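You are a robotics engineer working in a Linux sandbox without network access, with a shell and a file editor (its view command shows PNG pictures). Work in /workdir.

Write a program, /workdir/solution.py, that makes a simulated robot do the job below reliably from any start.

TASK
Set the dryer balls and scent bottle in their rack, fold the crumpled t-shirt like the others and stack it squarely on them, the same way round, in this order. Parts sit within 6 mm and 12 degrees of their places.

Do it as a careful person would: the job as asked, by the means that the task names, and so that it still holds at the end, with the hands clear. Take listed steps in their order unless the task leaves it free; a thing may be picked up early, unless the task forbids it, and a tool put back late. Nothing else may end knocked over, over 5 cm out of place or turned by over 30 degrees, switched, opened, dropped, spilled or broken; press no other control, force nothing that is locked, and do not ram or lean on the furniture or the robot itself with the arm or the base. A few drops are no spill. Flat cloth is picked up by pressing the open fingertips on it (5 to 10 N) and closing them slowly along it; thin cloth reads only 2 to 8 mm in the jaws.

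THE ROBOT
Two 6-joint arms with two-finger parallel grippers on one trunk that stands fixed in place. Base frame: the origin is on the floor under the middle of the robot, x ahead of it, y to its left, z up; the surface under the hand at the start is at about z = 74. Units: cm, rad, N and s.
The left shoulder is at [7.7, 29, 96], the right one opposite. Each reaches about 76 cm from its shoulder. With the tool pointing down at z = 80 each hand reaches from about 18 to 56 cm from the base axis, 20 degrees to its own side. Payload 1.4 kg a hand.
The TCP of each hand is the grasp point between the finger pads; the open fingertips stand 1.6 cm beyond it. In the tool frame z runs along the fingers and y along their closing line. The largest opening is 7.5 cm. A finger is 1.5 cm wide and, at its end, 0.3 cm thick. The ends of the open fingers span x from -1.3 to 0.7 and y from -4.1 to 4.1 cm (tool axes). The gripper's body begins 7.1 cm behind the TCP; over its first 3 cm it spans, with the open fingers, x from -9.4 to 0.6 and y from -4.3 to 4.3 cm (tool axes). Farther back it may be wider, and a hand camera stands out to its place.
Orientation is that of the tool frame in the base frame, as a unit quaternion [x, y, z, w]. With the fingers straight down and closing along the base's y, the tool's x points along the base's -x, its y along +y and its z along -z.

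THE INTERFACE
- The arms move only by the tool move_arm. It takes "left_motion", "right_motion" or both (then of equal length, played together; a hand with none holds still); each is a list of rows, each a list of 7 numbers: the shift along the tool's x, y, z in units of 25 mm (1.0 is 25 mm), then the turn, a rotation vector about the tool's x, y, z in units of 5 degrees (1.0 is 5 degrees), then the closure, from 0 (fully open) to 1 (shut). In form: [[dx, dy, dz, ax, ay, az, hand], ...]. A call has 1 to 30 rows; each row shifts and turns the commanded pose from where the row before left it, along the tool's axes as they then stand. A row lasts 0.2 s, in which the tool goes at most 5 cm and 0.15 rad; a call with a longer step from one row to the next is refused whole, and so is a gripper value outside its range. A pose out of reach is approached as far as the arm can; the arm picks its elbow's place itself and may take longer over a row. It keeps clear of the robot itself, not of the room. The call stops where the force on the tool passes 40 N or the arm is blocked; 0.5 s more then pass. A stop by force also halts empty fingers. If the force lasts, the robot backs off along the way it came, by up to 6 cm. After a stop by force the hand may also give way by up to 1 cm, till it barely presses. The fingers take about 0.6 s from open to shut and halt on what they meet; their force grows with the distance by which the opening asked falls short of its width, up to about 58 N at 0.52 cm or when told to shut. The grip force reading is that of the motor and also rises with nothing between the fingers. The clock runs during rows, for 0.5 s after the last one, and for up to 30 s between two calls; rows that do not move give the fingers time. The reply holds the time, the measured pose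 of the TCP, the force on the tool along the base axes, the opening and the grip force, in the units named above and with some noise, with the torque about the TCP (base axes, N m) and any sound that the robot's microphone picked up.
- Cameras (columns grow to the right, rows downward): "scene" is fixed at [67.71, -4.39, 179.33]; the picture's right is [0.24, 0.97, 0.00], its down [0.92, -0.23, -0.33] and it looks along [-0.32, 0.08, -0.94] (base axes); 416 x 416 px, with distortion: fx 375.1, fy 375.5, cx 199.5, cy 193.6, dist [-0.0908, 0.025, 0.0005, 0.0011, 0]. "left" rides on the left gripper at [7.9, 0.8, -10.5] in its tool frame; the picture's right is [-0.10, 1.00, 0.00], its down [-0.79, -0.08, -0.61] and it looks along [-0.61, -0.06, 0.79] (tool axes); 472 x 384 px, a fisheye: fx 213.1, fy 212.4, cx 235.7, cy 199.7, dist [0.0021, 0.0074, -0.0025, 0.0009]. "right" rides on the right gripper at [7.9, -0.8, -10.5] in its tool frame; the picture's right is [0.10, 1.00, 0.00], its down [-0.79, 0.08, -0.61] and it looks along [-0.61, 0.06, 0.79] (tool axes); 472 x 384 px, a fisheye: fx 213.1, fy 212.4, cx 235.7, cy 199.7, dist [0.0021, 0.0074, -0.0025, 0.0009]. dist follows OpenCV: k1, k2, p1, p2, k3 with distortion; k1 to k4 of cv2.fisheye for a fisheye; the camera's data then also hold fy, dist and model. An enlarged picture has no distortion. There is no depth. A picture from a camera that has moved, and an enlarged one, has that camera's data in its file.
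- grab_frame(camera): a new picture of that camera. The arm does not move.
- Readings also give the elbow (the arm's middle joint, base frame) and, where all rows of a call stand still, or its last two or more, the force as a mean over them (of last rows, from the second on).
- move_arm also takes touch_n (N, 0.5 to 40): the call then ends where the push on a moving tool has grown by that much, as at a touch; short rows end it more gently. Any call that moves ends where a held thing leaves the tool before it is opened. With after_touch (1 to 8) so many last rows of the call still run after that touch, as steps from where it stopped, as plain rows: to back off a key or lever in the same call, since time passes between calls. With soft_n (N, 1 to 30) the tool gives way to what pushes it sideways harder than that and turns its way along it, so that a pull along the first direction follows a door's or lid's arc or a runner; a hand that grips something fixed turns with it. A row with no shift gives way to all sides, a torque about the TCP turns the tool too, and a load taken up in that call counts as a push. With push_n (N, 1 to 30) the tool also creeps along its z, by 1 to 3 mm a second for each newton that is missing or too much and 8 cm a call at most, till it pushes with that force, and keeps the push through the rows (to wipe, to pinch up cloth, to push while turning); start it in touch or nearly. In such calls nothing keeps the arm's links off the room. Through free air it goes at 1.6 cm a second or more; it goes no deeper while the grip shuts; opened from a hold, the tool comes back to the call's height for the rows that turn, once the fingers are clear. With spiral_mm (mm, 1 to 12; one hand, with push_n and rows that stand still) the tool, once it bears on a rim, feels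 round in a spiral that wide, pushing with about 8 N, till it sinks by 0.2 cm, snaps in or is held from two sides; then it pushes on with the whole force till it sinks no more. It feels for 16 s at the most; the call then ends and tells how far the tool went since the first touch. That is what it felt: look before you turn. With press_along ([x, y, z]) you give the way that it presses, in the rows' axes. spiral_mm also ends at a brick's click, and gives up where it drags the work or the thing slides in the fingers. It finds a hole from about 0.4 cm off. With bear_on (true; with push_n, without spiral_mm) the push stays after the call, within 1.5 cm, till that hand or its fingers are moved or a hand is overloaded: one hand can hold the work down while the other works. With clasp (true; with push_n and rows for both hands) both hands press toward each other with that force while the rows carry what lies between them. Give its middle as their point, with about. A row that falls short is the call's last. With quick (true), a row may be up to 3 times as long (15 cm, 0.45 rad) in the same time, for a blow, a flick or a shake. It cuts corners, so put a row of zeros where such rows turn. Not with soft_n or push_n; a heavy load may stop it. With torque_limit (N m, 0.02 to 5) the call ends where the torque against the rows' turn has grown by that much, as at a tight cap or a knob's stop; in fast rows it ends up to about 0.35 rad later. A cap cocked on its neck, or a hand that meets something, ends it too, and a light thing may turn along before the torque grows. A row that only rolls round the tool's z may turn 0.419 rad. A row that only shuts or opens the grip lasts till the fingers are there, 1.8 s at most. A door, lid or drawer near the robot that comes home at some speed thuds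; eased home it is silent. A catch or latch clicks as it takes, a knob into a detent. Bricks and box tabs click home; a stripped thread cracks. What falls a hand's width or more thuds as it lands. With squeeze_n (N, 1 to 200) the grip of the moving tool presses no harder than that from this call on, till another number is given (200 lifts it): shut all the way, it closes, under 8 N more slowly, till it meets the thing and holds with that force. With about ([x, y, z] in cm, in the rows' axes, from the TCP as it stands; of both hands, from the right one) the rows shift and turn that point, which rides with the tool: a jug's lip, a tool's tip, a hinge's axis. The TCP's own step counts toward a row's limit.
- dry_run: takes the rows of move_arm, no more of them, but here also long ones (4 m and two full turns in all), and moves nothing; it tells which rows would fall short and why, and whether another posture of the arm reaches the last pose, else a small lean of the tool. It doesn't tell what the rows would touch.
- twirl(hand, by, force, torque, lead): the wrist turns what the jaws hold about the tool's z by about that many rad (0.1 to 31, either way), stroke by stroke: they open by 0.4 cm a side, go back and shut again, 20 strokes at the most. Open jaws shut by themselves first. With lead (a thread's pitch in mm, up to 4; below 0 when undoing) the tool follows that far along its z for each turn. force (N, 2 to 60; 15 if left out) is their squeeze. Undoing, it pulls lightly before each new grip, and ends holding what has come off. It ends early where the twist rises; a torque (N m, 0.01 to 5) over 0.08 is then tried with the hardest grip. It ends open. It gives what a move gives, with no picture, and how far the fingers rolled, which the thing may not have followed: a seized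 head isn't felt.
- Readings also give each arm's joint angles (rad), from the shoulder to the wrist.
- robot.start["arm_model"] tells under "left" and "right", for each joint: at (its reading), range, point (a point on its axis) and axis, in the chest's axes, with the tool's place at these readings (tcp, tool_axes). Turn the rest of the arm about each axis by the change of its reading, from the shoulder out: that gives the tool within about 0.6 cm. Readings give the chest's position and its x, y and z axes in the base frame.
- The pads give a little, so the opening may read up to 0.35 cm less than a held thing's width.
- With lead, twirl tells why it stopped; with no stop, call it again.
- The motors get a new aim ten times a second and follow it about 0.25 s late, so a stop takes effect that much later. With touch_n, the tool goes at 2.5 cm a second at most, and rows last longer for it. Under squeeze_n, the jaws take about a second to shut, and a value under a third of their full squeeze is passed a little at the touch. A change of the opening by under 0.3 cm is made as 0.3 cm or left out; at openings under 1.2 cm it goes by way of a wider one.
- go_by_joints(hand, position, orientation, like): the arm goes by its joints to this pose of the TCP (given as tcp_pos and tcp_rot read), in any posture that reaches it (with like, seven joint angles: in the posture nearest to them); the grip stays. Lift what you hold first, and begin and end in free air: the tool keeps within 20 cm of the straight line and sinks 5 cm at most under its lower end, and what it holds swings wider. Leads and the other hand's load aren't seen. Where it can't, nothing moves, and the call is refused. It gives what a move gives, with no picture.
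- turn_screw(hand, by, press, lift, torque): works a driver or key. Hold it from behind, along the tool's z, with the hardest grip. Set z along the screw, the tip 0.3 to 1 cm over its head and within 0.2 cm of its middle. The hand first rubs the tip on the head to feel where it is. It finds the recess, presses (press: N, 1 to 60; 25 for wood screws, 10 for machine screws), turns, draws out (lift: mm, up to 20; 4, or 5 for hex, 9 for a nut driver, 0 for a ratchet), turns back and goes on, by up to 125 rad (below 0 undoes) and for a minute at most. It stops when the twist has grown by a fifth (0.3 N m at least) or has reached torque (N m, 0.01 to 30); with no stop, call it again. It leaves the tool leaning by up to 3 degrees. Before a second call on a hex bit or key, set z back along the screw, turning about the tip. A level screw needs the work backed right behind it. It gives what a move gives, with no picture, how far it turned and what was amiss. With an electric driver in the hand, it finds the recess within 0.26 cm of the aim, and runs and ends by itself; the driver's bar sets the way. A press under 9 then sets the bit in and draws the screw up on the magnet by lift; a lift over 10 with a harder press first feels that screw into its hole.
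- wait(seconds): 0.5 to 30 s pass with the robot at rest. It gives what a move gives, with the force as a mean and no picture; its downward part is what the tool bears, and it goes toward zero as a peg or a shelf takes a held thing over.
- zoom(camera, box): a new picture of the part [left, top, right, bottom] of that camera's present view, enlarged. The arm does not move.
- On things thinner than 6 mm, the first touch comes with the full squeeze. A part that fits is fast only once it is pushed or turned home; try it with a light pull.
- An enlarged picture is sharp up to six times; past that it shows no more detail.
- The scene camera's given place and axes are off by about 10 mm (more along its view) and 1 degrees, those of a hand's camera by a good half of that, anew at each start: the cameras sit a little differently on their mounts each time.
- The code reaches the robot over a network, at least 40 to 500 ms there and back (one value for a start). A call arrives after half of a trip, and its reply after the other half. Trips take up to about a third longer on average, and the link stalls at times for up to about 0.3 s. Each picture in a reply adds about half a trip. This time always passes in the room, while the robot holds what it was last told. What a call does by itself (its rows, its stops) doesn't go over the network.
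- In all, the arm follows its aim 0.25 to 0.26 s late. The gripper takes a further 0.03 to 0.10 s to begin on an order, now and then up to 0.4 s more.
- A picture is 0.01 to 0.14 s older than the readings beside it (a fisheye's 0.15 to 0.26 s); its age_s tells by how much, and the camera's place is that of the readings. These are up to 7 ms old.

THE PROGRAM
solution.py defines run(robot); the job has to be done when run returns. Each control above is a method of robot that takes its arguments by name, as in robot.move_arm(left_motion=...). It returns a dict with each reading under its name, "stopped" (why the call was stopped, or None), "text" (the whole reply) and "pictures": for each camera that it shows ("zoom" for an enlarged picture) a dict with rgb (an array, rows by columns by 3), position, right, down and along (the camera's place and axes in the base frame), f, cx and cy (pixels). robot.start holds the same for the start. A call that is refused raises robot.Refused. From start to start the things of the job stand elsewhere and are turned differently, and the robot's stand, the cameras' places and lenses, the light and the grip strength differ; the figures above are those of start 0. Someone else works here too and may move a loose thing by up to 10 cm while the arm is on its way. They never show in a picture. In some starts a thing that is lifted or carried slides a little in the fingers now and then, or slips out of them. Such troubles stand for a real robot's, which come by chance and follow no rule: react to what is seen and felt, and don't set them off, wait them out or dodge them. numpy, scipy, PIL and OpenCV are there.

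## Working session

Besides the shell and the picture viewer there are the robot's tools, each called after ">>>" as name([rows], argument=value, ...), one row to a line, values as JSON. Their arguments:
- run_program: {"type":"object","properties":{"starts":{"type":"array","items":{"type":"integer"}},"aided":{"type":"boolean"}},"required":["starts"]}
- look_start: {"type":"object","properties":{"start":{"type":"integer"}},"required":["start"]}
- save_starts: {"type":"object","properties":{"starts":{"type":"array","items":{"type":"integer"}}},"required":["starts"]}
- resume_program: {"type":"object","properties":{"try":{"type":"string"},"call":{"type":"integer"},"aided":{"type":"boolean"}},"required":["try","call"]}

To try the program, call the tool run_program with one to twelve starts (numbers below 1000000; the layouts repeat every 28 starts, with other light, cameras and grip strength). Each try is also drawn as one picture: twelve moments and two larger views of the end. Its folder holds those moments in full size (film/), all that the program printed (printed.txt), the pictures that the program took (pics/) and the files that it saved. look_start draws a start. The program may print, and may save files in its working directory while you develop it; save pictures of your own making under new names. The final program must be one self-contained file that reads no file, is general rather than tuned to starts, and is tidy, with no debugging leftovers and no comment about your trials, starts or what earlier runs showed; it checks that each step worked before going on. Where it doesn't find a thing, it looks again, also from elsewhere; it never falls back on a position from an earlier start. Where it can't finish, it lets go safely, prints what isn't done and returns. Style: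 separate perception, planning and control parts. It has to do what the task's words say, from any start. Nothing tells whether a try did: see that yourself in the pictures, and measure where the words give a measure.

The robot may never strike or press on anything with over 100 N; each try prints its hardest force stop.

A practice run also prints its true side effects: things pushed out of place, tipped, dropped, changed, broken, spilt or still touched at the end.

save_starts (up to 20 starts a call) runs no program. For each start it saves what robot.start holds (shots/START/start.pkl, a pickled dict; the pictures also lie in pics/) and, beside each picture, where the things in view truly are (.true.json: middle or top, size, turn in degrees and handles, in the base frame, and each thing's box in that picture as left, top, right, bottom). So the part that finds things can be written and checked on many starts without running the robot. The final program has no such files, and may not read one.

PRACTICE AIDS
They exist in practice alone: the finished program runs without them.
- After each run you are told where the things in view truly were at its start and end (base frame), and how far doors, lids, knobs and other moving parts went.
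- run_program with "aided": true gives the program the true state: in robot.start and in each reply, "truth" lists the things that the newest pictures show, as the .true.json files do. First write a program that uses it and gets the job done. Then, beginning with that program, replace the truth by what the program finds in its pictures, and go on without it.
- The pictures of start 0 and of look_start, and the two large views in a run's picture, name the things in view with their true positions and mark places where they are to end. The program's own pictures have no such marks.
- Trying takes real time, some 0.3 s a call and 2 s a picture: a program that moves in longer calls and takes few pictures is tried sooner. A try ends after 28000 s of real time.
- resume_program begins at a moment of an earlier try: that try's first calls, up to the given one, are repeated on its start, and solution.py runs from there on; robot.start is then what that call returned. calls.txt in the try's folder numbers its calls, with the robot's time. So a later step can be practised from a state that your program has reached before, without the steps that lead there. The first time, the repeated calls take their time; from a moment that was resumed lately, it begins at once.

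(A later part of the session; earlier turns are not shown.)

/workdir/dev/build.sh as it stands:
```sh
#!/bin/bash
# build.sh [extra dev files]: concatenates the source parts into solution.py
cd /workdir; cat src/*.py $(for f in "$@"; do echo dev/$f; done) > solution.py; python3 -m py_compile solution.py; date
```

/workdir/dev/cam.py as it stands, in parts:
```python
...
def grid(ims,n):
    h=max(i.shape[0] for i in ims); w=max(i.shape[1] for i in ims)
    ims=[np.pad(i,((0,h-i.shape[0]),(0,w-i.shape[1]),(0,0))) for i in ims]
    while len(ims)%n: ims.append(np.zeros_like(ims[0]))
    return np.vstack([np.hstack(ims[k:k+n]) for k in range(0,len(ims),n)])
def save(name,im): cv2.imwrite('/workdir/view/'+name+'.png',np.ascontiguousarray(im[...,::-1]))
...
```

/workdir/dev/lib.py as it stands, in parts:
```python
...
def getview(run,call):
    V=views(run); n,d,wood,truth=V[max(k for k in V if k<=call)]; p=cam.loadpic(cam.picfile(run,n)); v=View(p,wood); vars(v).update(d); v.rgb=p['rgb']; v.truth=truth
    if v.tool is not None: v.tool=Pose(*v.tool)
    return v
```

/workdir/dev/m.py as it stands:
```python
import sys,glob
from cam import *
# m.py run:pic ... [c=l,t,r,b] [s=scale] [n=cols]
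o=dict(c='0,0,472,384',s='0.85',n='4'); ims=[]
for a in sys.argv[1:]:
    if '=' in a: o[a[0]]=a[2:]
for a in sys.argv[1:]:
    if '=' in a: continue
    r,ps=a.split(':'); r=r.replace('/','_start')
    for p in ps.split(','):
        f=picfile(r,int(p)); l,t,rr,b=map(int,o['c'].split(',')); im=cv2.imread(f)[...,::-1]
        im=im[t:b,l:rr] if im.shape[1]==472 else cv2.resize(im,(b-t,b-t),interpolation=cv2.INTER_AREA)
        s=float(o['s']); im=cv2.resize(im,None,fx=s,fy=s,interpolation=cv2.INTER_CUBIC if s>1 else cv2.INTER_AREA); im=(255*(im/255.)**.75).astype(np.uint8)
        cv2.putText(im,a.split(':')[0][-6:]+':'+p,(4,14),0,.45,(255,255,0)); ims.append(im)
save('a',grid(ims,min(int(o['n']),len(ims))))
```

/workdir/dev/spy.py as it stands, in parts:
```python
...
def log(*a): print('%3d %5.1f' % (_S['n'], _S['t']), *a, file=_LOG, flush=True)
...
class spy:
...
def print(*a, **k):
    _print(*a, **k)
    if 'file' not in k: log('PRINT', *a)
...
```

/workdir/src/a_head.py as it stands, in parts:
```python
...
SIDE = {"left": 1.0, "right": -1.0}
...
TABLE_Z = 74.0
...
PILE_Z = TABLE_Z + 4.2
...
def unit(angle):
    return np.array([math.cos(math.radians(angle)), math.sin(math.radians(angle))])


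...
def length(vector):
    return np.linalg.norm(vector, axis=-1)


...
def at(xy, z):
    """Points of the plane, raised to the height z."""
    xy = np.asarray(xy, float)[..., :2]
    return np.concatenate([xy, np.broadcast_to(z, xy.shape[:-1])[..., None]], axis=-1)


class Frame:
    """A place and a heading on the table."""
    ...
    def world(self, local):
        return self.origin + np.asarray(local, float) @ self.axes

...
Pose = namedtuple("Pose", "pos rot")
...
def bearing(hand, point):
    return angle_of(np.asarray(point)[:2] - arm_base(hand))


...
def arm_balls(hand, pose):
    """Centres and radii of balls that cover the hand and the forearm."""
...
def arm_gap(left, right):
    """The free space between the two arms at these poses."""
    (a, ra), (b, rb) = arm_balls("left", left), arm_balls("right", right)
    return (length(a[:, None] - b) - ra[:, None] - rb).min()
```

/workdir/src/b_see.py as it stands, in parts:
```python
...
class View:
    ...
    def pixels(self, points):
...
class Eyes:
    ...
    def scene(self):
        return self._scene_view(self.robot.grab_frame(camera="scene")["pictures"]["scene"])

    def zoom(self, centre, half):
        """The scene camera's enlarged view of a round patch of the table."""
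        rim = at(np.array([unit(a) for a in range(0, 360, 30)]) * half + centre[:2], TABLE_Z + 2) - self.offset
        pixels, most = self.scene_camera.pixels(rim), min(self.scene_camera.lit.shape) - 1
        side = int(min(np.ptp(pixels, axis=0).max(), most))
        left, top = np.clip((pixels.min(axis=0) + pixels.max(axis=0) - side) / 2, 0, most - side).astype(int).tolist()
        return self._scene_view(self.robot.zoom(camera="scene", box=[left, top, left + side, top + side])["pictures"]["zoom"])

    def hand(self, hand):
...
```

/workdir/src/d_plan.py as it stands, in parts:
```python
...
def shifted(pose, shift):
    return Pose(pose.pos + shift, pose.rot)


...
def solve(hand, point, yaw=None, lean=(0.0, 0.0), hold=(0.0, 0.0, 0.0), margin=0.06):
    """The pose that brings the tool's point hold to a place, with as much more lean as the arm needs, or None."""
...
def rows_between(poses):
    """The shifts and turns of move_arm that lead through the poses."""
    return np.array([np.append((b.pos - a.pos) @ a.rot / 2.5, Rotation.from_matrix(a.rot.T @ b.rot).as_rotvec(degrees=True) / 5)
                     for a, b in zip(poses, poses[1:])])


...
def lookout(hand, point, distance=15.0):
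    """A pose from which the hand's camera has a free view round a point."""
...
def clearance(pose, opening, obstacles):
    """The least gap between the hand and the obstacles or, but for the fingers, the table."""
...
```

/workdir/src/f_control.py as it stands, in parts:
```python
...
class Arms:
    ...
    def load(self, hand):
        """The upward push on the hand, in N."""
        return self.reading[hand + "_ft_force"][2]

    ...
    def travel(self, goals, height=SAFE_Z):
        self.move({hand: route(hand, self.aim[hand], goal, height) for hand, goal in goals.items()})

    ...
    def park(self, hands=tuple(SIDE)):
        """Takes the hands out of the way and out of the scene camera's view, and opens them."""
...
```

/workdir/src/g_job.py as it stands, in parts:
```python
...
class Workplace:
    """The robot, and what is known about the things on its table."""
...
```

View /workdir/view/a.png

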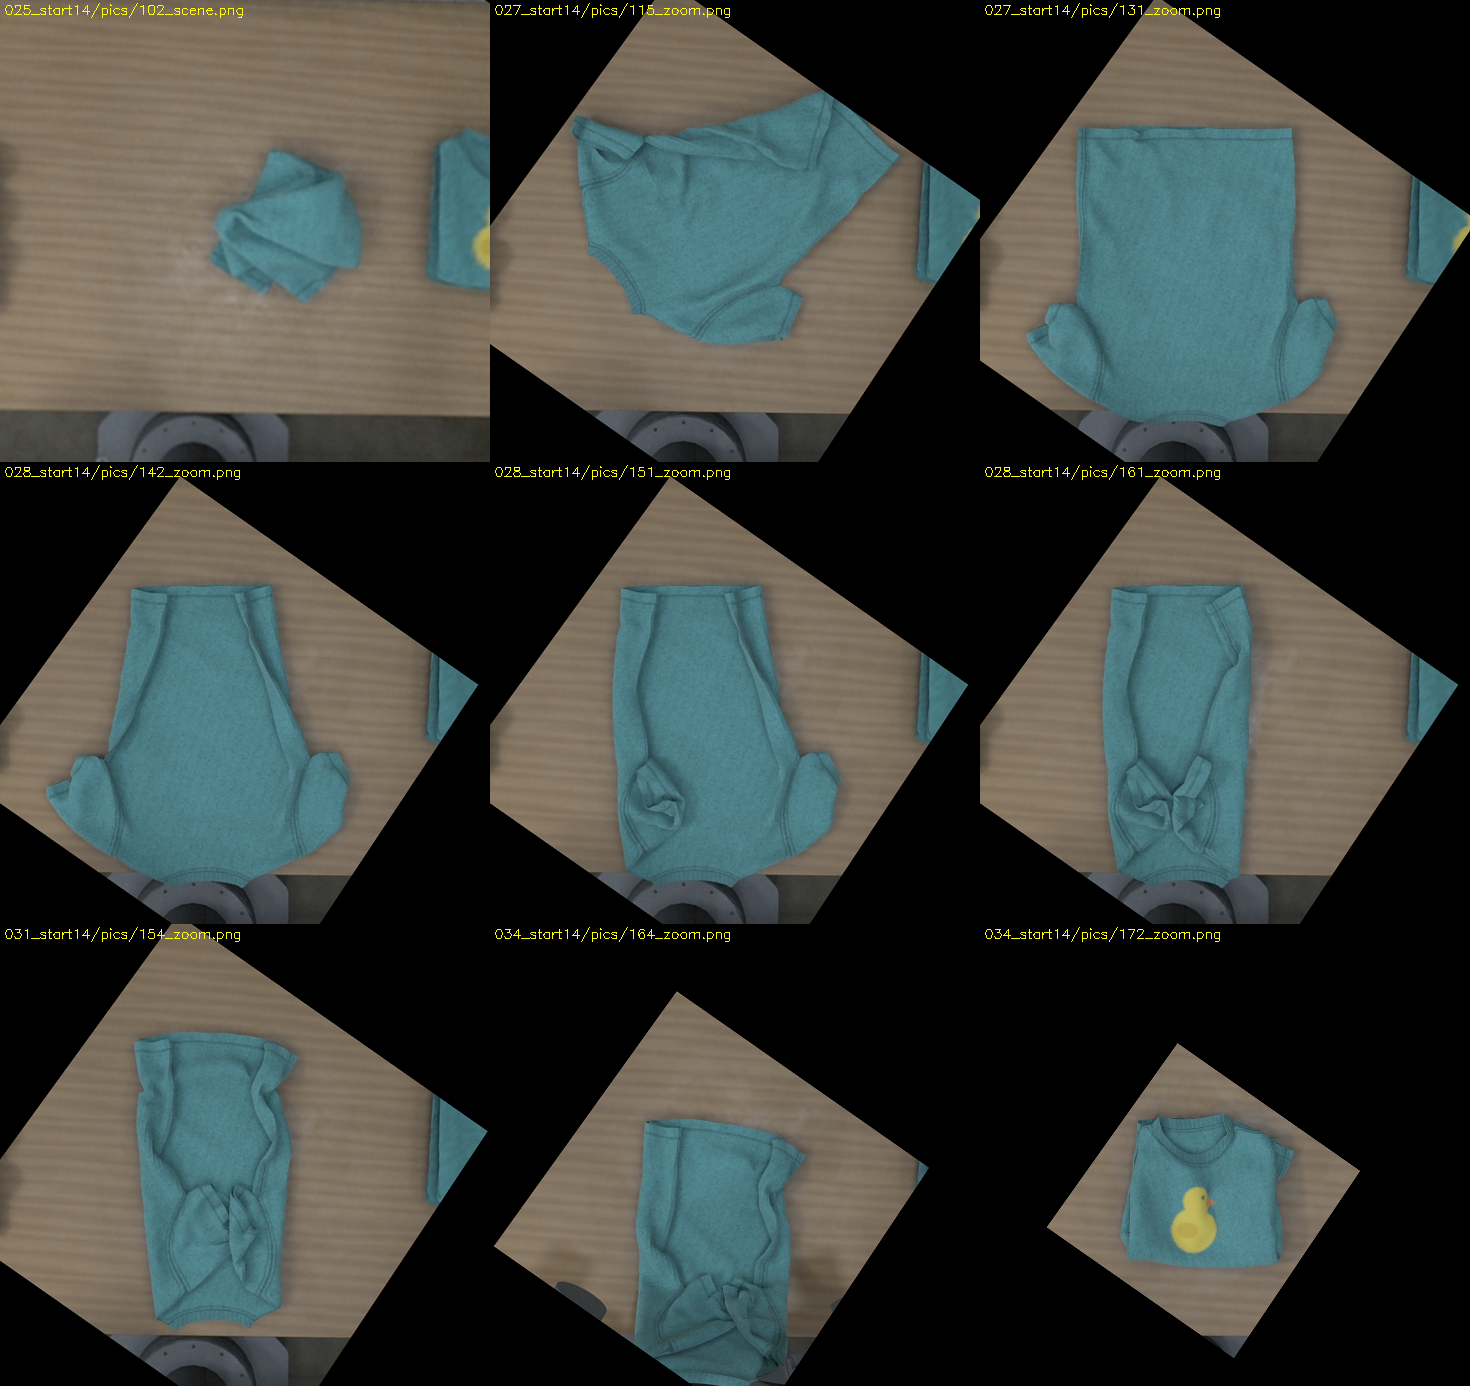

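```bash
cd /workdir; cat dev/x_probe.py; for r in 027 028 031 034 024; do echo == $r; grep -E "^(down|shut|SHIRT)" runs/${r}_start14/log.txt | cut -c1-330 | tail -n 14; done; ls runs | tr '\n' ' '
```

```text
def run(robot):
    arms = Arms(robot); arms.park()
    R = np.random.default_rng(1); out = []
    while len(out) < 700:
        p = np.array([R.uniform(10, 30), R.uniform(-22, 55), R.choice([76, 78, 84, 90])]); yaw = bearing('left', p) + R.uniform(-105, 105)
        tilt = R.uniform(-40, 45) * R.choice([0, 1, 1]); pose = Pose(p, attitude(yaw, tilt * unit(yaw)))
        q = joints('left', pose)
        if q is None or not all(lo + .05 < a < hi - .05 for lo, a, hi in zip(JOINT_LOW, q, JOINT_HIGH)): continue
        if (pose.pos + pose.rot @ WRIST)[0] > 32 and hand_balls(pose)[0][:, 0].min() > 22: continue
        mid = Pose(np.array([38., 25, 92]), attitude(0)); pre = shifted(pose, (8, 0, 3))
        rows = rows_between([arms.aim['left'], mid, pre, pose])
        t = robot.dry_run(left_motion=[[*map(float, r), 0.0] for r in rows])['text']
        out.append((pose.pos, pose.rot, t))
    pickle.dump(out, open('probe.pkl', 'wb'))
== 027
down t 188.8 left at [58.82 13.77 76.31] err [-0.23 -0.49  1.73] [-0.7  -0.46  0.01] F [3.1, 0.1, 6.1] open 3.34 0.0 
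down t 188.8 right at [41.61  0.76 76.13] err [-0.28  0.34  1.33] [ 0.52 -0.76 -0.35] F [1.3, 0.7, 4.2] open 3.6 0.2 
shut t 191.4 left at [59.04 13.43 76.38] err [-0.01 -0.83  1.8 ] [-0.99 -1.42 -0.34] F [-2.7, 0.6, 2.9] open 0.23 37.1 
shut t 191.4 right at [41.9   0.63 76.11] err [0.01 0.21 1.31] [ 0.08 -1.33 -0.19] F [0.8, 1.3, 2.3] open 0.22 37.3 
SHIRT hang wall 44 {'centre': [70.9, -2.8, 97.8], 'corners': [[72.6, -20.2, 101.9], [75.1, 11.3, 101.6], [68.4, 12.1, 102.6], [67.5, -20.0, 103.8]], 'top_z': 115.2, 'own_corners': [[75.7, 4.2, 76.6], [70.8, -16.1, 75.8], [68.0, -20.5, 104.1], [69.1, 12.2, 102.8]], 'lies_open': 0.15, 'neck': [68.0, -2.9, 110.9]}
SHIRT free wall 77 {'centre': [48.3, -2.1, 74.5], 'corners': [[35.7, -20.9, 74.4], [70.8, -16.5, 75.5], [70.4, 13.8, 75.3], [35.1, 16.3, 74.5]], 'top_z': 76.7, 'own_corners': [[70.4, 12.8, 74.6], [70.7, -16.4, 74.4], [40.6, -19.4, 74.1], [40.0, 20.3, 74.5]], 'lies_open': 0.93, 'neck': [28.6, -2.5, 73.2]}
== 028
down t 216.1 left at [66.22 12.88 76.56] err [ 0.87 -0.21  2.24] [-1.09 -1.79 -0.01] F [-2.3, 1.7, 4.9] open 3.32 0.0 
down t 216.1 right at [ 66.32 -16.39  76.54] err [ 0.94 -0.35  2.18] [ 0.82 -1.64 -0.95] F [1.6, 0.0, 3.1] open 3.62 0.2 
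shut t 218.7 left at [66.51 12.62 76.6 ] err [ 1.16 -0.47  2.28] [-1.27 -2.5  -0.03] F [-7.9, 1.9, 4.6] open 0.22 37.0 
shut t 218.7 right at [ 66.67 -16.07  76.59] err [ 1.29 -0.03  2.23] [ 1.61 -2.56 -0.51] F [-11.0, -1.7, 2.6] open 0.22 37.4 
SHIRT hem wall 96 {'centre': [49.1, -1.8, 74.6], 'corners': [[37.5, -21.6, 74.4], [71.6, -10.6, 74.2], [42.3, 20.5, 75.5], [28.0, 3.2, 73.0]], 'top_z': 76.9, 'own_corners': [[69.7, 4.0, 74.6], [70.3, -7.0, 76.1], [40.9, -19.2, 74.1], [41.0, 20.5, 74.5]], 'lies_open': 0.8, 'neck': [29.0, -2.2, 74.0]}
down t 232.3 left at [38.31 17.53 75.74] err [0.11 0.03 0.94] [-0.57  0.   -0.46] F [-1.2, 2.0, 7.9] open 3.49 0.1 
shut t 234.8 left at [38.25 17.31 75.76] err [ 0.05 -0.19  0.96] [-0.8   0.11 -0.46] F [-1.3, 1.8, 6.7] open 0.19 36.3 
SHIRT l wall 134 {'centre': [49.1, -3.1, 74.7], 'corners': [[36.4, -20.7, 74.5], [71.6, -10.6, 74.2], [70.7, 9.1, 74.7], [30.5, 7.7, 74.8]], 'top_z': 77.5, 'own_corners': [[69.7, 4.1, 74.6], [70.3, -7.1, 76.1], [40.9, -19.2, 74.1], [40.3, 1.8, 76.9]], 'lies_open': 0.71, 'neck': [29.2, -2.0, 74.1]}
down t 248.9 right at [ 39.89 -19.93  75.94] err [0.69 0.07 1.14] [ 0.92 -0.57 -0.69] F [0.0, -0.3, 2.1] open 3.5 0.0 
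shut t 251.5 right at [ 39.8  -19.77  75.92] err [0.6  0.23 1.12] [ 1.6  -0.46 -0.8 ] F [2.2, 1.0, 3.6] open 0.35 37.4 
SHIRT r wall 186 {'centre': [49.1, -0.9, 74.8], 'corners': [[30.1, -9.6, 75.5], [71.6, -9.5, 74.4], [70.7, 9.1, 74.7], [30.4, 7.5, 74.8]], 'top_z': 78.1, 'own_corners': [[69.7, 4.0, 74.6], [68.9, -5.1, 75.1], [40.6, -3.4, 76.1], [40.3, 1.7, 76.8]], 'lies_open': 0.56, 'neck': [29.2, -2.2, 74.1]}
== 031
down t 188.9 left at [58.82 13.73 76.31] err [-0.23 -0.53  1.73] [-0.6  -0.59  0.04] F [-0.4, 1.1, 6.0] open 3.34 0.0 
down t 188.9 right at [41.59  0.77 76.13] err [-0.3   0.35  1.33] [ 0.52 -0.76 -0.51] F [0.5, 1.6, 5.4] open 3.59 0.0 
shut t 191.6 left at [59.01 13.39 76.35] err [-0.04 -0.87  1.77] [-1.23 -1.3  -0.28] F [-2.4, 0.5, 3.5] open 0.23 36.7 
shut t 191.6 right at [41.86  0.69 76.11] err [-0.03  0.27  1.31] [ 0.24 -1.36 -0.19] F [1.4, 0.3, 3.3] open 0.22 37.6 
down t 214.5 left at [65.03 12.4  76.65] err [ 0.14 -0.68  2.29] [-1.   -1.35  0.06] F [0.0, 0.8, 1.6] open 3.32 0.0 
down t 214.5 right at [ 65.13 -16.05  76.44] err [ 0.21 -0.01  2.04] [ 0.12 -1.92 -0.61] F [-5.3, -0.6, 4.1] open 3.62 0.3 
shut t 217.0 left at [65.34 12.15 76.63] err [ 0.45 -0.93  2.27] [-1.54 -2.18 -0.42] F [-4.1, 0.6, 3.5] open 0.24 37.7 
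shut t 217.0 right at [ 65.69 -15.71  76.56] err [0.77 0.33 2.16] [ 1.03 -3.19 -0.05] F [4.4, 2.0, 4.8] open 0.25 37.1 
down t 231.1 left at [44.56 17.66 75.86] err [-0.29 -0.52  1.06] [-0.69 -0.34 -0.46] F [0.0, 0.5, 2.0] open 3.54 0.0 
shut t 233.2 left at [44.47 17.62 75.8 ] err [-0.38 -0.56  1.  ] [-0.69 -0.34 -0.46] F [-2.5, 1.6, 2.9] open 0.22 38.9 
down t 248.0 right at [ 43.23 -19.87  75.73] err [0.05 0.07 0.93] [ 0.   -1.15 -0.34] F [0.0, -0.7, 5.7] open 3.54 0.2 
shut t 249.9 right at [ 43.22 -19.69  75.74] err [0.04 0.25 0.94] [ 0.57 -0.92 -0.34] F [-2.9, -1.5, 4.1] open 0.37 37.5 
SHIRT strip wall 176 {'centre': [52.2, -3.0, 74.8], 'corners': [[34.3, -12.7, 74.9], [70.2, -14.6, 75.2], [71.9, 8.8, 74.6], [32.5, 5.0, 74.8]], 'top_z': 77.5, 'own_corners': [[72.2, 3.4, 74.7], [70.7, -13.5, 75.5], [45.1, -8.8, 76.9], [45.3, -6.7, 74.8]], 'lies_open': 0.56, 'neck': [32.4, -3.0, 74.2]}
== 034
down t 268.3 left at [32.73  3.15 76.59] err [ 0.61 -0.55  1.6 ] [-2.7  -0.69 -0.32] F [-2.3, 2.7, 9.2] open 3.52 0.0 
down t 268.3 right at [33.45 -9.66 76.09] err [0.03 0.24 1.1 ] [ 0.29 -0.87  0.38] F [1.3, -0.1, 2.6] open 3.58 0.2 
shut t 270.9 left at [33.13  2.73 76.58] err [ 1.01 -0.97  1.59] [-3.97 -1.15 -0.36] F [-2.9, 1.1, 6.1] open 0.18 37.1 
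shut t 270.9 right at [33.47 -9.52 76.13] err [0.05 0.38 1.14] [ 0.87 -0.87  0.43] F [0.0, 0.3, 1.7] open 0.2 36.9 
SHIRT up wall 30 {'centre': [40.9, -4.4, 79.5], 'corners': [[56.2, -17.3, 75.2], [60.5, 5.6, 74.9], [30.6, 5.5, 91.2], [29.7, -12.3, 92.6]], 'top_z': 93.7, 'own_corners': [[59.9, 0.4, 74.9], [56.7, -16.3, 75.4], [37.9, -9.0, 82.5], [34.7, -7.7, 82.2]], 'lies_open': 0.44, 'neck': [29.1, -2.8, 92.7]}
SHIRT half wall 88 {'centre': [49.9, -4.4, 75.4], 'corners': [[56.8, -17.0, 75.3], [60.7, 5.2, 74.7], [41.4, 6.2, 76.5], [40.8, -14.6, 75.4]], 'top_z': 78.9, 'own_corners': [[59.9, 0.0, 74.6], [57.1, -15.9, 75.3], [49.0, -10.0, 74.5], [50.6, -1.3, 74.5]], 'lies_open': 0.31, 'neck': [61.1, -2.7, 75.1]}
== 024
down t 362.8 right at [53.03 -6.2  76.36] err [ 0.46 -0.09  2.09] [ 0.8  -0.55 -0.33] F [-5.0, -1.6, 5.9] open 4.49 0.0 
shut t 365.1 right at [53.88 -5.51 76.44] err [1.31 0.6  2.17] [ 2.68 -2.46 -0.35] F [2.2, 0.9, 5.2] open 0.54 39.9 
SHIRT end wall 105 {'centre': [56.0, -41.8, 79.3], 'corners': [[48.5, -51.4, 79.6], [69.1, -46.8, 78.3], [64.3, -32.0, 80.4], [46.7, -33.2, 78.6]], 'top_z': 81.9, 'own_corners': [[64.3, -37.1, 81.0], [68.4, -43.6, 79.5], [61.4, -44.5, 78.9], [59.7, -41.1, 79.5]], 'lies_open': 0.28, 'neck': [64.9, -40.6, 78.3]}
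003_start11 004_start0 005_start14 006_start14 007_start14 008_start14 009_start14 010_start14 011_start14 012_start14 013_start14 014_start14 015_start14 016_start14 017_start14 018_start14 019_start14 020_start14 021_start0 021_start11 021_start14 021_start8 022_start14 023_start14 024_start14 025_start14 026_start14 027_start14 028_start14 029_start14 030_start14 031_start14 032_start14 033_start14 034_start14 035_start1 035_start11 035_start14 035_start15 035_start18 035_start20 035_start27 035_start5 036_start0 036_start11 037_start1 037_start10 037_start11 037_start14 037_start20 037_start4 037_start5 037_start6 038_start1 038_start10 038_start11 038_start14 038_start20 038_start6 039_start11 039_start14 039_start20 039_start6 040_start14 041_start11 041_start14 041_start20 041_start4 042_start11 042_start14 042_start20 042_start4 043_start10 043_start11 043_start14 043_start21 043_start25 043_start4 
```

```bash
cd /workdir; cat > dev/x_pile.py <<'E'
def run(robot):
    robot = spy(robot)
    place = Workplace(robot); arms, eyes = place.arms, place.eyes
    arms.park(); eyes.scene()
    for y in (-50.,):
        arms.travel({'right': lookout('right', (48, y, TABLE_Z), 25.0)}); eyes.hand('right')
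    T = [t for t in _S['truth'] if 'shirt' in t['name'] and 'lies_open' not in t or 'pile' in t['name'] or 'folded' in t['name']]
    log([{k: v for k, v in t.items() if k != 'box'} for t in _S['truth'] if 'ball' not in t['name'] and 'bottle' not in t['name']])
    c = np.array(max(T, key=lambda t: t['centre'][2])['centre'])
    for d in (22., 14.):
        arms.travel({'right': lookout('right', (c[0], c[1], PILE_Z), d)}); eyes.hand('right')
    arms.park(); eyes.zoom(c, 18.)
    if abs(robot.start['left_tcp_pos'][0] - 30.34) > .005: return
    R = np.random.default_rng(1); out = []
    while len(out) < 600:
        c = np.array([R.uniform(28, 62), R.uniform(-22, 12), R.choice([76, 78, 92, 112])]); w = R.uniform(9, 26); th = R.uniform(35, 135)
        P = {}
        for h, s in SIDE.items():
            p = c + s * w / 2 * at(unit(th), 0); yaw = bearing(h, p) + R.uniform(-105, 105); tilt = R.uniform(-35, 35) * R.choice([0, 1])
            P[h] = solve(h, p, yaw, tilt * unit(yaw))
        if P['left'] is None or P['right'] is None or not -7 < arm_gap(P['left'], P['right']) < 7: continue
        if min(clearance(P[h], 3, np.zeros((0, 4))) for h in P) < 0: continue
        rows = {h: rows_between([arms.aim[h], solve(h, (38, 30 * s, 95.)), shifted(P[h], (0, 6 * s, 0)), P[h]]) for h, s in SIDE.items()}
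        t = robot.dry_run(**{h + '_motion': [[*map(float, r), 0.6] for r in rows[h]] for h in rows})['text']
        out.append(({h: tuple(P[h]) for h in P}, t))
    pickle.dump(out, open('probe.pkl', 'wb'))
E
dev/build.sh spy.py x_pile.py
```

```text
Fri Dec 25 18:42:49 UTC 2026
```

>>> run_program(starts=[0,5,6,11,14,18,21,27], aided=true)

```text
start 0: the program ran to its end; ended at 115 s after 612 calls; force stops 0; side effects: none; picture: runs/044_start0/film.png
truly, at the start (base frame, cm): wooden ball rack middle [43.7, 32.5, 74.9], turned 52.0 degrees; wool dryer ball middle [33.1, 14.4, 76.6], turned 109.0 degrees; wool dryer ball middle [34.1, -15.7, 76.6], turned -49.0 degrees; wool dryer ball middle [44.7, 9.2, 76.6], turned 97.0 degrees; wool dryer ball middle [67.0, 13.1, 76.6], turned 160.0 degrees; wool dryer ball middle [34.4, 4.3, 76.6], turned -27.0 degrees; wool dryer ball middle [32.4, -31.6, 76.6], turned 64.0 degrees; scent bottle middle [36.9, -5.1, 77.2], turned -6.0 degrees; teal t-shirt middle [52.2, -14.0, 76.2], its own corners (two of the hem, then the upper outer ends) [[47.1, -16.4, 74.3], [52.6, -13.4, 74.2], [55.4, -20.2, 74.1], [47.8, -2.5, 74.1]], the middle of its top edge [56.7, -10.5, 74.2], 22% lying open
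truly, at the end (base frame, cm): wooden ball rack middle [43.7, 32.5, 74.9], turned 52.0 degrees; wool dryer ball middle [33.1, 14.4, 76.6], turned 109.0 degrees; wool dryer ball middle [34.1, -15.7, 76.6], turned -49.0 degrees; wool dryer ball middle [44.7, 9.2, 76.6], turned 97.0 degrees; wool dryer ball middle [67.0, 13.1, 76.6], turned 160.0 degrees; wool dryer ball middle [34.4, 4.3, 76.6], turned -27.0 degrees; wool dryer ball middle [32.4, -31.6, 76.6], turned 64.0 degrees; scent bottle middle [36.9, -5.1, 77.2], turned -6.0 degrees; teal t-shirt middle [52.2, -14.0, 76.2], its own corners (two of the hem, then the upper outer ends) [[47.1, -16.4, 74.3], [52.6, -13.4, 74.2], [55.4, -20.2, 74.1], [47.8, -2.5, 74.1]], the middle of its top edge [56.7, -10.5, 74.2], 22% lying open; wooden tray middle [45.0, 73.0, 75.1], turned -90.0 degrees; folded teal t-shirt middle [56.2, -53.7, 77.1], turned -91.0 degrees; folded teal t-shirt middle [56.0, -53.5, 75.0], turned -93.0 degrees

start 5: the program ran to its end; ended at 17 s after 12 calls; force stops 0; side effects: none; picture: runs/044_start5/film.png
truly, at the start (base frame, cm): wooden ball rack middle [40.8, 1.0, 74.9], turned 98.0 degrees; wool dryer ball middle [60.7, -14.8, 76.6], turned 80.0 degrees; wool dryer ball middle [46.1, -15.7, 76.6], turned -77.0 degrees; wool dryer ball middle [60.9, -5.5, 76.6], turned 21.0 degrees; wool dryer ball middle [32.1, -14.6, 76.6], turned -140.0 degrees; wool dryer ball middle [30.6, -25.5, 76.6], turned -121.0 degrees; wool dryer ball middle [36.9, -48.0, 76.6], turned 153.0 degrees; scent bottle middle [37.9, -36.6, 77.2], turned -31.0 degrees; teal t-shirt middle [52.2, -34.0, 76.2], its own corners (two of the hem, then the upper outer ends) [[47.1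, -36.3, 74.3], [52.6, -33.4, 74.2], [55.4, -40.2, 74.1], [47.8, -22.5, 74.1]], the middle of its top edge [56.7, -30.5, 74.2], 22% lying open; wooden tray middle [45.0, 53.0, 75.1], turned -90.0 degrees
truly, at the end (base frame, cm): wooden ball rack middle [40.8, 1.0, 74.9], turned 98.0 degrees; wool dryer ball middle [60.7, -14.8, 76.6], turned 80.0 degrees; wool dryer ball middle [46.1, -15.7, 76.6], turned -77.0 degrees; wool dryer ball middle [60.9, -5.5, 76.6], turned 21.0 degrees; wool dryer ball middle [32.1, -14.6, 76.6], turned -140.0 degrees; wool dryer ball middle [30.6, -25.5, 76.6], turned -121.0 degrees; wool dryer ball middle [36.9, -48.0, 76.6], turned 153.0 degrees; scent bottle middle [37.9, -36.6, 77.2], turned -31.0 degrees; teal t-shirt middle [52.2, -34.0, 76.2], its own corners (two of the hem, then the upper outer ends) [[47.1, -36.3, 74.3], [52.6, -33.4, 74.2], [55.4, -40.2, 74.1], [47.8, -22.5, 74.1]], the middle of its top edge [56.7, -30.5, 74.2], 22% lying open; wooden tray middle [45.0, 53.0, 75.1], turned -90.0 degrees; folded teal t-shirt middle [47.6, -74.9, 77.1], turned -117.0 degrees; folded teal t-shirt middle [47.4, -74.0, 75.0], turned -120.0 degrees

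start 6: the program ran to its end; ended at 22 s after 12 calls; force stops 0; side effects: none; picture: runs/044_start6/film.png
truly, at the start (base frame, cm): wooden ball rack middle [36.3, 18.9, 74.9], turned 176.0 degrees; wool dryer ball middle [42.4, -1.5, 76.6], turned 37.0 degrees; wool dryer ball middle [65.2, -1.3, 76.6], turned 160.0 degrees; wool dryer ball middle [54.1, 4.6, 76.6], turned 12.0 degrees; wool dryer ball middle [37.8, -11.1, 76.6], turned 175.0 degrees; wool dryer ball middle [29.0, -20.3, 76.6], turned -143.0 degrees; wool dryer ball middle [45.3, -39.1, 76.6], turned -176.0 degrees; scent bottle middle [36.3, -25.4, 77.2], turned -50.0 degrees; teal t-shirt middle [54.4, -20.8, 76.2], its own corners (two of the hem, then the upper outer ends) [[49.3, -23.0, 74.3], [54.8, -20.2, 74.2], [57.6, -27.0, 74.1], [50.1, -9.2, 74.2]], the middle of its top edge [59.0, -17.3, 74.2], 22% lying open
truly, at the end (base frame, cm): wooden ball rack middle [36.3, 18.9, 74.9], turned 176.0 degrees; wool dryer ball middle [42.4, -1.5, 76.6], turned 37.0 degrees; wool dryer ball middle [65.2, -1.3, 76.6], turned 160.0 degrees; wool dryer ball middle [54.1, 4.6, 76.6], turned 12.0 degrees; wool dryer ball middle [37.8, -11.1, 76.6], turned 175.0 degrees; wool dryer ball middle [29.0, -20.3, 76.6], turned -143.0 degrees; wool dryer ball middle [45.3, -39.1, 76.6], turned -176.0 degrees; scent bottle middle [36.3, -25.4, 77.2], turned -50.0 degrees; teal t-shirt middle [54.4, -20.8, 76.2], its own corners (two of the hem, then the upper outer ends) [[49.3, -23.0, 74.3], [54.8, -20.2, 74.2], [57.6, -27.0, 74.1], [50.1, -9.2, 74.2]], the middle of its top edge [59.0, -17.3, 74.2], 22% lying open; wooden tray middle [45.0, 63.0, 75.1], turned -90.0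 degrees; folded teal t-shirt middle [50.8, -65.0, 77.1], turned -82.0 degrees; folded teal t-shirt middle [50.8, -64.1, 75.0], turned -85.0 degrees

start 11: the program ran to its end; ended at 18 s after 12 calls; force stops 0; side effects: none; picture: runs/044_start11/film.png
truly, at the start (base frame, cm): wooden ball rack middle [61.0, 17.3, 74.9], turned -113.0 degrees; wool dryer ball middle [32.1, 14.3, 76.6], turned -162.0 degrees; wool dryer ball middle [39.8, 11.0, 76.6], turned -94.0 degrees; wool dryer ball middle [29.9, -7.4, 76.6], turned 8.0 degrees; wool dryer ball middle [41.3, 2.7, 76.6], turned 70.0 degrees; wool dryer ball middle [53.4, -0.5, 76.6], turned -77.0 degrees; wool dryer ball middle [42.6, -26.8, 76.6], turned 177.0 degrees; scent bottle middle [22.0, -0.6, 77.2], turned -113.0 degrees; teal t-shirt middle [50.7, -17.5, 76.2], its own corners (two of the hem, then the upper outer ends) [[45.7, -20.0, 74.3], [51.1, -17.0, 74.2], [54.1, -23.7, 74.1], [46.1, -6.1, 74.2]], the middle of its top edge [55.2, -13.9, 74.2], 22% lying open; folded teal t-shirt middle [52.4, -45.1, 77.1], turned -88.0 degrees; folded teal t-shirt middle [52.2, -44.8, 75.0], turned -91.0 degrees
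truly, at the end (base frame, cm): wooden ball rack middle [61.0, 17.3, 74.9], turned -113.0 degrees; wool dryer ball middle [32.1, 14.3, 76.6], turned -162.0 degrees; wool dryer ball middle [39.8, 11.0, 76.6], turned -94.0 degrees; wool dryer ball middle [29.9, -7.4, 76.6], turned 8.0 degrees; wool dryer ball middle [41.3, 2.7, 76.6], turned 70.0 degrees; wool dryer ball middle [53.4, -0.5, 76.6], turned -77.0 degrees; wool dryer ball middle [42.6, -26.8, 76.6], turned 177.0 degrees; scent bottle middle [22.0, -0.6, 77.2], turned -113.0 degrees; teal t-shirt middle [50.7, -17.5, 76.2], its own corners (two of the hem, then the upper outer ends) [[45.7, -20.0, 74.3], [51.1, -17.0, 74.2], [54.1, -23.7, 74.1], [46.1, -6.1, 74.2]], the middle of its top edge [55.2, -13.9, 74.2], 22% lying open; wooden tray middle [40.0, 73.0, 75.1], turned -90.0 degrees; folded teal t-shirt middle [52.4, -45.1, 77.1], turned -88.0 degrees; folded teal t-shirt middle [52.2, -44.8, 75.0], turned -91.0 degrees

start 14: the program ran to its end; ended at 20 s after 12 calls; force stops 0; side effects: none; picture: runs/044_start14/film.png
truly, at the start (base frame, cm): wooden ball rack middle [55.9, 34.9, 74.9], turned 93.0 degrees; wool dryer ball middle [47.6, 3.8, 76.6], turned -4.0 degrees; wool dryer ball middle [67.3, 3.4, 76.6], turned -174.0 degrees; wool dryer ball middle [53.1, 21.6, 76.6], turned 3.0 degrees; wool dryer ball middle [41.5, 19.9, 76.6], turned 33.0 degrees; wool dryer ball middle [43.2, -5.8, 76.6], turned 35.0 degrees; wool dryer ball middle [35.1, -21.6, 76.6], turned -111.0 degrees; scent bottle middle [42.5, -15.3, 77.2], turned 22.0 degrees; teal t-shirt middle [57.2, -14.0, 76.2], its own corners (two of the hem, then the upper outer ends) [[52.1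, -16.4, 74.3], [57.6, -13.4, 74.2], [60.4, -20.2, 74.1], [52.8, -2.5, 74.1]], the middle of its top edge [61.7, -10.5, 74.2], 22% lying open
truly, at the end (base frame, cm): wooden ball rack middle [55.9, 34.9, 74.9], turned 93.0 degrees; wool dryer ball middle [47.6, 3.8, 76.6], turned -4.0 degrees; wool dryer ball middle [67.3, 3.4, 76.6], turned -174.0 degrees; wool dryer ball middle [53.1, 21.6, 76.6], turned 3.0 degrees; wool dryer ball middle [41.5, 19.9, 76.6], turned 33.0 degrees; wool dryer ball middle [43.2, -5.8, 76.6], turned 35.0 degrees; wool dryer ball middle [35.1, -21.6, 76.6], turned -111.0 degrees; scent bottle middle [42.5, -15.3, 77.2], turned 22.0 degrees; teal t-shirt middle [57.2, -14.0, 76.2], its own corners (two of the hem, then the upper outer ends) [[52.1, -16.4, 74.3], [57.6, -13.4, 74.2], [60.4, -20.2, 74.1], [52.8, -2.5, 74.1]], the middle of its top edge [61.7, -10.5, 74.2], 22% lying open; wooden tray middle [50.0, 73.0, 75.1], turned -90.0 degrees

start 18: the program ran to its end; ended at 17 s after 12 calls; force stops 0; side effects: none; picture: runs/044_start18/film.png
truly, at the start (base frame, cm): wooden ball rack middle [46.0, 16.3, 74.9], turned 32.0 degrees; wool dryer ball middle [29.5, 3.3, 76.6], turned 2.0 degrees; wool dryer ball middle [48.8, -11.9, 76.6], turned -170.0 degrees; wool dryer ball middle [43.2, -4.1, 76.6], turned 110.0 degrees; wool dryer ball middle [28.6, 12.9, 76.6], turned 172.0 degrees; wool dryer ball middle [25.0, -15.0, 76.6], turned 8.0 degrees; wool dryer ball middle [33.5, -4.8, 76.6], turned 92.0 degrees; scent bottle middle [22.3, -42.2, 77.2], turned -97.0 degrees; teal t-shirt middle [42.2, -24.0, 76.2], its own corners (two of the hem, then the upper outer ends) [[37.1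, -26.4, 74.3], [42.6, -23.4, 74.2], [45.4, -30.2, 74.1], [37.8, -12.5, 74.1]], the middle of its top edge [46.7, -20.5, 74.2], 22% lying open
truly, at the end (base frame, cm): wooden ball rack middle [46.0, 16.3, 74.9], turned 32.0 degrees; wool dryer ball middle [29.5, 3.3, 76.6], turned 2.0 degrees; wool dryer ball middle [48.8, -11.9, 76.6], turned -170.0 degrees; wool dryer ball middle [43.2, -4.1, 76.6], turned 110.0 degrees; wool dryer ball middle [28.6, 12.9, 76.6], turned 172.0 degrees; wool dryer ball middle [25.0, -15.0, 76.6], turned 8.0 degrees; wool dryer ball middle [33.5, -4.8, 76.6], turned 92.0 degrees; scent bottle middle [22.3, -42.2, 77.2], turned -97.0 degrees; teal t-shirt middle [42.2, -24.0, 76.2], its own corners (two of the hem, then the upper outer ends) [[37.1, -26.4, 74.3], [42.6, -23.4, 74.2], [45.4, -30.2, 74.1], [37.8, -12.5, 74.1]], the middle of its top edge [46.7, -20.5, 74.2], 22% lying open; folded teal t-shirt middle [36.4, -63.3, 77.1], turned -61.0 degrees; folded teal t-shirt middle [36.0, -63.4, 75.0], turned -63.0 degrees; wooden tray middle [35.0, 63.0, 75.1], turned -90.0 degrees

start 21: the program ran to its end; ended at 19 s after 12 calls; force stops 0; side effects: none; picture: runs/044_start21/film.png
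truly, at the start (base frame, cm): wooden ball rack middle [49.3, 43.3, 74.9], turned -80.0 degrees; wool dryer ball middle [54.5, 17.4, 76.6], turned -55.0 degrees; wool dryer ball middle [54.2, 27.1, 76.6], turned -122.0 degrees; wool dryer ball middle [38.1, 9.4, 76.6], turned 31.0 degrees; wool dryer ball middle [36.9, 0.9, 76.6], turned -23.0 degrees; wool dryer ball middle [38.7, 20.3, 76.6], turned 178.0 degrees; wool dryer ball middle [38.0, -7.9, 76.6], turned -162.0 degrees; scent bottle middle [42.4, -18.1, 77.2], turned -166.0 degrees; teal t-shirt middle [60.1, -7.1, 76.2], its own corners (two of the hem, then the upper outer ends) [[55.1, -9.6, 74.3], [60.5, -6.6, 74.2], [63.5, -13.2, 74.1], [55.4, 4.2, 74.2]], the middle of its top edge [64.6, -3.5, 74.2], 22% lying open
truly, at the end (base frame, cm): wooden ball rack middle [49.3, 43.3, 74.9], turned -80.0 degrees; wool dryer ball middle [54.5, 17.4, 76.6], turned -55.0 degrees; wool dryer ball middle [54.2, 27.1, 76.6], turned -122.0 degrees; wool dryer ball middle [38.1, 9.4, 76.6], turned 31.0 degrees; wool dryer ball middle [36.9, 0.9, 76.6], turned -23.0 degrees; wool dryer ball middle [38.7, 20.3, 76.6], turned 178.0 degrees; wool dryer ball middle [38.0, -7.9, 76.6], turned -162.0 degrees; scent bottle middle [42.4, -18.1, 77.2], turned -166.0 degrees; teal t-shirt middle [60.1, -7.1, 76.2], its own corners (two of the hem, then the upper outer ends) [[55.1, -9.6, 74.3], [60.5, -6.6, 74.2], [63.5, -13.2, 74.1], [55.4, 4.2, 74.2]], the middle of its top edge [64.6, -3.5, 74.2], 22% lying open

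start 27: the program ran to its end; ended at 16 s after 12 calls; force stops 0; side effects: none; picture: runs/044_start27/film.png
truly, at the start (base frame, cm): wooden ball rack middle [48.5, 25.6, 74.9], turned -22.0 degrees; wool dryer ball middle [31.8, 29.6, 76.6], turned -75.0 degrees; wool dryer ball middle [25.6, 3.3, 76.6], turned -100.0 degrees; wool dryer ball middle [51.3, 1.3, 76.6], turned -164.0 degrees; wool dryer ball middle [20.6, -22.0, 76.6], turned 104.0 degrees; wool dryer ball middle [42.7, 5.1, 76.6], turned -13.0 degrees; wool dryer ball middle [28.2, -5.1, 76.6], turned -26.0 degrees; scent bottle middle [29.6, -24.8, 77.2], turned 77.0 degrees; teal t-shirt middle [43.9, -19.7, 76.2], its own corners (two of the hem, then the upper outer ends) [[38.7, -21.7, 74.3], [44.4, -19.1, 74.2], [46.8, -26.0, 74.1], [40.2, -7.9, 74.2]], the middle of its top edge [48.7, -16.4, 74.2], 22% lying open
truly, at the end (base frame, cm): wooden ball rack middle [48.5, 25.6, 74.9], turned -22.0 degrees; wool dryer ball middle [31.8, 29.6, 76.6], turned -75.0 degrees; wool dryer ball middle [25.6, 3.3, 76.6], turned -100.0 degrees; wool dryer ball middle [51.3, 1.3, 76.6], turned -164.0 degrees; wool dryer ball middle [20.6, -22.0, 76.6], turned 104.0 degrees; wool dryer ball middle [42.7, 5.1, 76.6], turned -13.0 degrees; wool dryer ball middle [28.2, -5.1, 76.6], turned -26.0 degrees; scent bottle middle [29.6, -24.8, 77.2], turned 77.0 degrees; teal t-shirt middle [43.9, -19.7, 76.2], its own corners (two of the hem, then the upper outer ends) [[38.7, -21.7, 74.3], [44.4, -19.1, 74.2], [46.8, -26.0, 74.1], [40.2, -7.9, 74.2]], the middle of its top edge [48.7, -16.4, 74.2], 22% lying open; wooden tray middle [35.0, 73.0, 75.1], turned -90.0 degrees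; folded teal t-shirt middle [45.7, -53.5, 77.1], turned -85.0 degrees; folded teal t-shirt middle [45.7, -52.9, 75.0], turned -87.0 degrees
```

```bash
cd /workdir/dev; python3 m.py '044/0:5,7,9' '044/5:5,7,9' '044/14:5,7,9' '044/18:5,7,9' n=3 s=0.8; python3 - <<'E'
import pickle,collections,re
o=pickle.load(open('/workdir/runs/044_start0/probe.pkl','rb'))
c=collections.Counter(re.sub(r'[-\d.]+','#',t)[:330] for _,t in o)
for k,v in c.most_common(8): print(v,k)
E
```

```text
436 every row is in reach
128 left hand would fall short: row # (row #: the arm would meet the other arm; short by # cm and # rad; another posture of the arm reaches the last pose)
right hand would fall short: row # (row #: the arm would meet the other arm; short by # cm and # rad; another posture of the arm reaches the last pose)
17 left hand would fall short: row # (row #: the arm would meet the other arm; short by # cm and # rad; another posture of the arm reaches the last pose)
8 right hand would fall short: row # (row #: the arm would meet the other arm; short by # cm and # rad; another posture of the arm reaches the last pose)
3 left hand would fall short: row #, # (row #: the arm would meet the other arm; short by # cm and # rad; another posture of the arm reaches the last pose)
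right hand would fall short: row #, # (row #: the arm would meet the other arm; short by # cm and # rad; another posture of the arm reaches the last pose)
2 left hand would fall short: row # (row #: joint # at its end (# is at the shoulder); short by # cm and # rad; another posture of the arm reaches the last pose)
2 right hand would fall short: row # (row #: joint # at its end (# is at the shoulder); short by # cm and # rad; another posture of the arm reaches the last pose)
1 left hand would fall short: row # (row #: the arm would meet the other arm; short by # cm and # rad; another posture of the arm reaches the last pose)
right hand would fall short: row #, # (row #: the arm would meet the other arm; short by # cm and # rad; another posture of the arm reaches the last pose)
```

View /workdir/view/a.png

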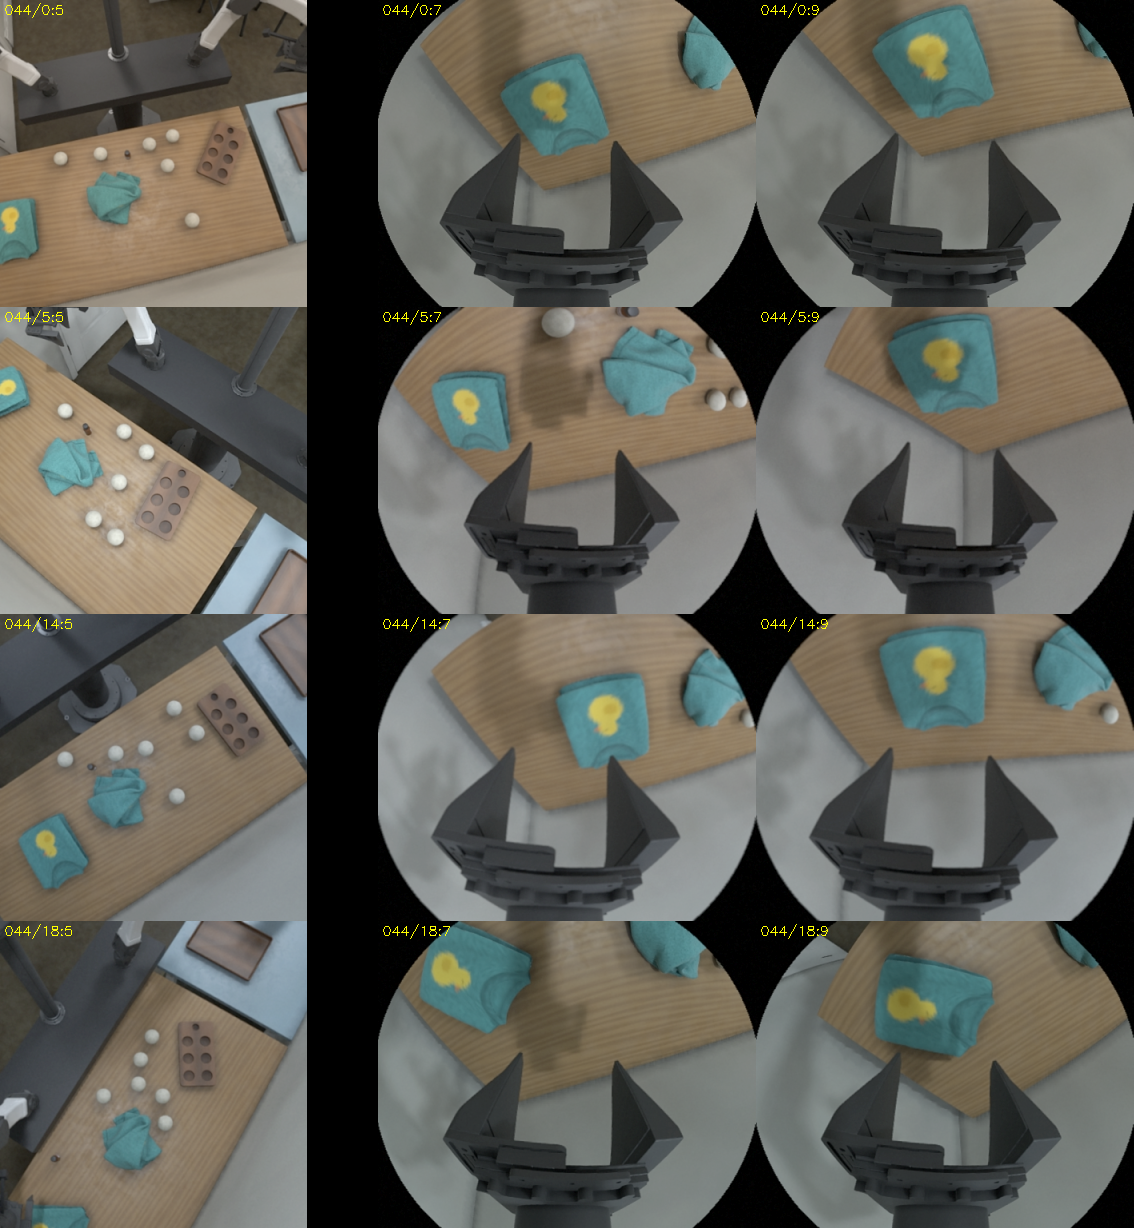

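```bash
cd /workdir/dev; cat > t17.py <<'E'
from lib import *
o=pickle.load(open('/workdir/runs/044_start0/probe.pkl','rb'))
D=[({h:Pose(*P[h]) for h in P},'other arm' in t) for P,t in o if 'joint' not in t.replace('joints','')]
g=np.array([arm_gap(P['left'],P['right']) for P,b in D]); b=np.array([b for P,b in D])
for lo in range(-7,7): m=(g>=lo)&(g<lo+1); print(lo,m.sum(),b[m].sum())
for (P,bb),gg in zip(D,g):
    if (bb and gg>-1.5) or (not bb and gg<-4.5):
        (a,ra),(c,rc)=arm_balls('left',P['left']),arm_balls('right',P['right']); G=length(a[:,None]-c)-ra[:,None]-rc
        print(bb,'%.1f'%gg,np.array(np.unravel_index(G.argmin(),G.shape)),end=' | ')
E
python3 t17.py
cat > t18.py <<'E'
from lib import *
ims=[]
for s in (0,5,6,11,14,18,21,27):
    v=getview(f'044/{s}',9); T=[t for t in v.truth if 'folded' in t['name']]
    if not T: print(s,'none'); continue
    t=max(T,key=lambda t:t['centre'][2]); print(s,t['size'],t['foot_top_z'])
    F=Frame(t['centre'],t['yaw']+90); g=np.moveaxis(np.mgrid[16:-16:-.1,14:-14:-.1],0,-1)
    uv=v.pixels(at(F.world(g),78.2)).astype(np.float32); im=cv2.remap(v.rgb,uv,None,cv2.INTER_CUBIC)
    cv2.rectangle(im,(45,45),(235,274),(255,0,0),1); ims.append(im)
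cam.save('a',cam.grid(ims,4))
E
python3 t18.py
```

```text
-7 6 5
-6 15 15
-5 22 18
-4 26 19
-3 30 24
-2 32 19
-1 52 19
0 59 19
1 55 13
2 65 2
3 63 5
4 50 1
5 64 0
6 56 0
True 1.6 [4 2] | True 3.2 [3 2] | True -0.3 [7 3] | True -0.8 [4 4] | True -0.7 [1 4] | True 3.0 [6 6] | True -0.1 [1 3] | True 0.2 [7 6] | True 2.3 [3 4] | True 0.1 [5 3] | True 0.8 [4 2] | True 0.7 [6 6] | True 0.2 [12 13] | True -0.2 [6 6] | True -0.1 [6 3] | True 0.7 [1 4] | True -1.0 [4 6] | True -0.4 [ 6 11] | True -1.2 [1 7] | True 0.2 [5 6] | True -1.5 [3 2] | True -0.7 [6 7] | True 1.4 [4 2] | True 1.1 [1 3] | True 0.8 [13 13] | True 1.9 [1 2] | True -0.9 [6 6] | True 1.2 [6 6] | True -1.4 [5 4] | True 0.4 [1 4] | True -0.8 [3 1] | True 0.4 [1 4] | True 0.9 [3 6] | True 1.5 [7 5] | True 1.6 [1 5] | True -0.8 [13 13] | True 4.1 [13  6] | True -1.2 [6 7] | True 1.1 [13 11] | True -0.9 [6 3] | True 1.9 [1 2] | True 0.1 [3 2] | True -1.4 [5 4] | True 0.1 [5 7] | True -0.8 [1 2] | True 1.4 [12 13] | True 1.1 [3 4] | True -0.6 [ 6 13] | True -1.2 [5 3] | True 1.6 [13 13] | True 0.9 [7 2] | True -1.0 [3 4] | False -4.6 [6 6] | True 3.9 [7 6] | True -0.0 [3 2] | True 0.2 [4 5] | True 0.8 [5 4] | True -0.4 [2 2] | True -1.0 [3 4] | True 0.4 [1 5] | True -1.4 [5 3] | True 0.7 [1 5] | False -6.9 [5 5] | True 1.2 [13 13] | True 3.3 [6 6] | True -0.2 [6 6] | True 3.5 [4 4] | True -0.3 [4 2] | True 2.9 [3 4] | True 0.7 [5 3] | 0 [18.9, 22.9, 2.1] [76.1, 78.2]
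5 [18.9, 22.9, 2.1] [76.1, 78.2]
6 [18.9, 22.9, 2.1] [76.1, 78.2]
11 [18.9, 22.9, 2.1] [76.1, 78.2]
14 [18.9, 22.9, 2.1] [76.1, 78.2]
18 [18.9, 22.9, 2.1] [76.1, 78.2]
21 [18.9, 22.9, 2.1] [76.1, 78.2]
27 [18.9, 22.9, 2.1] [76.1, 78.2]
```

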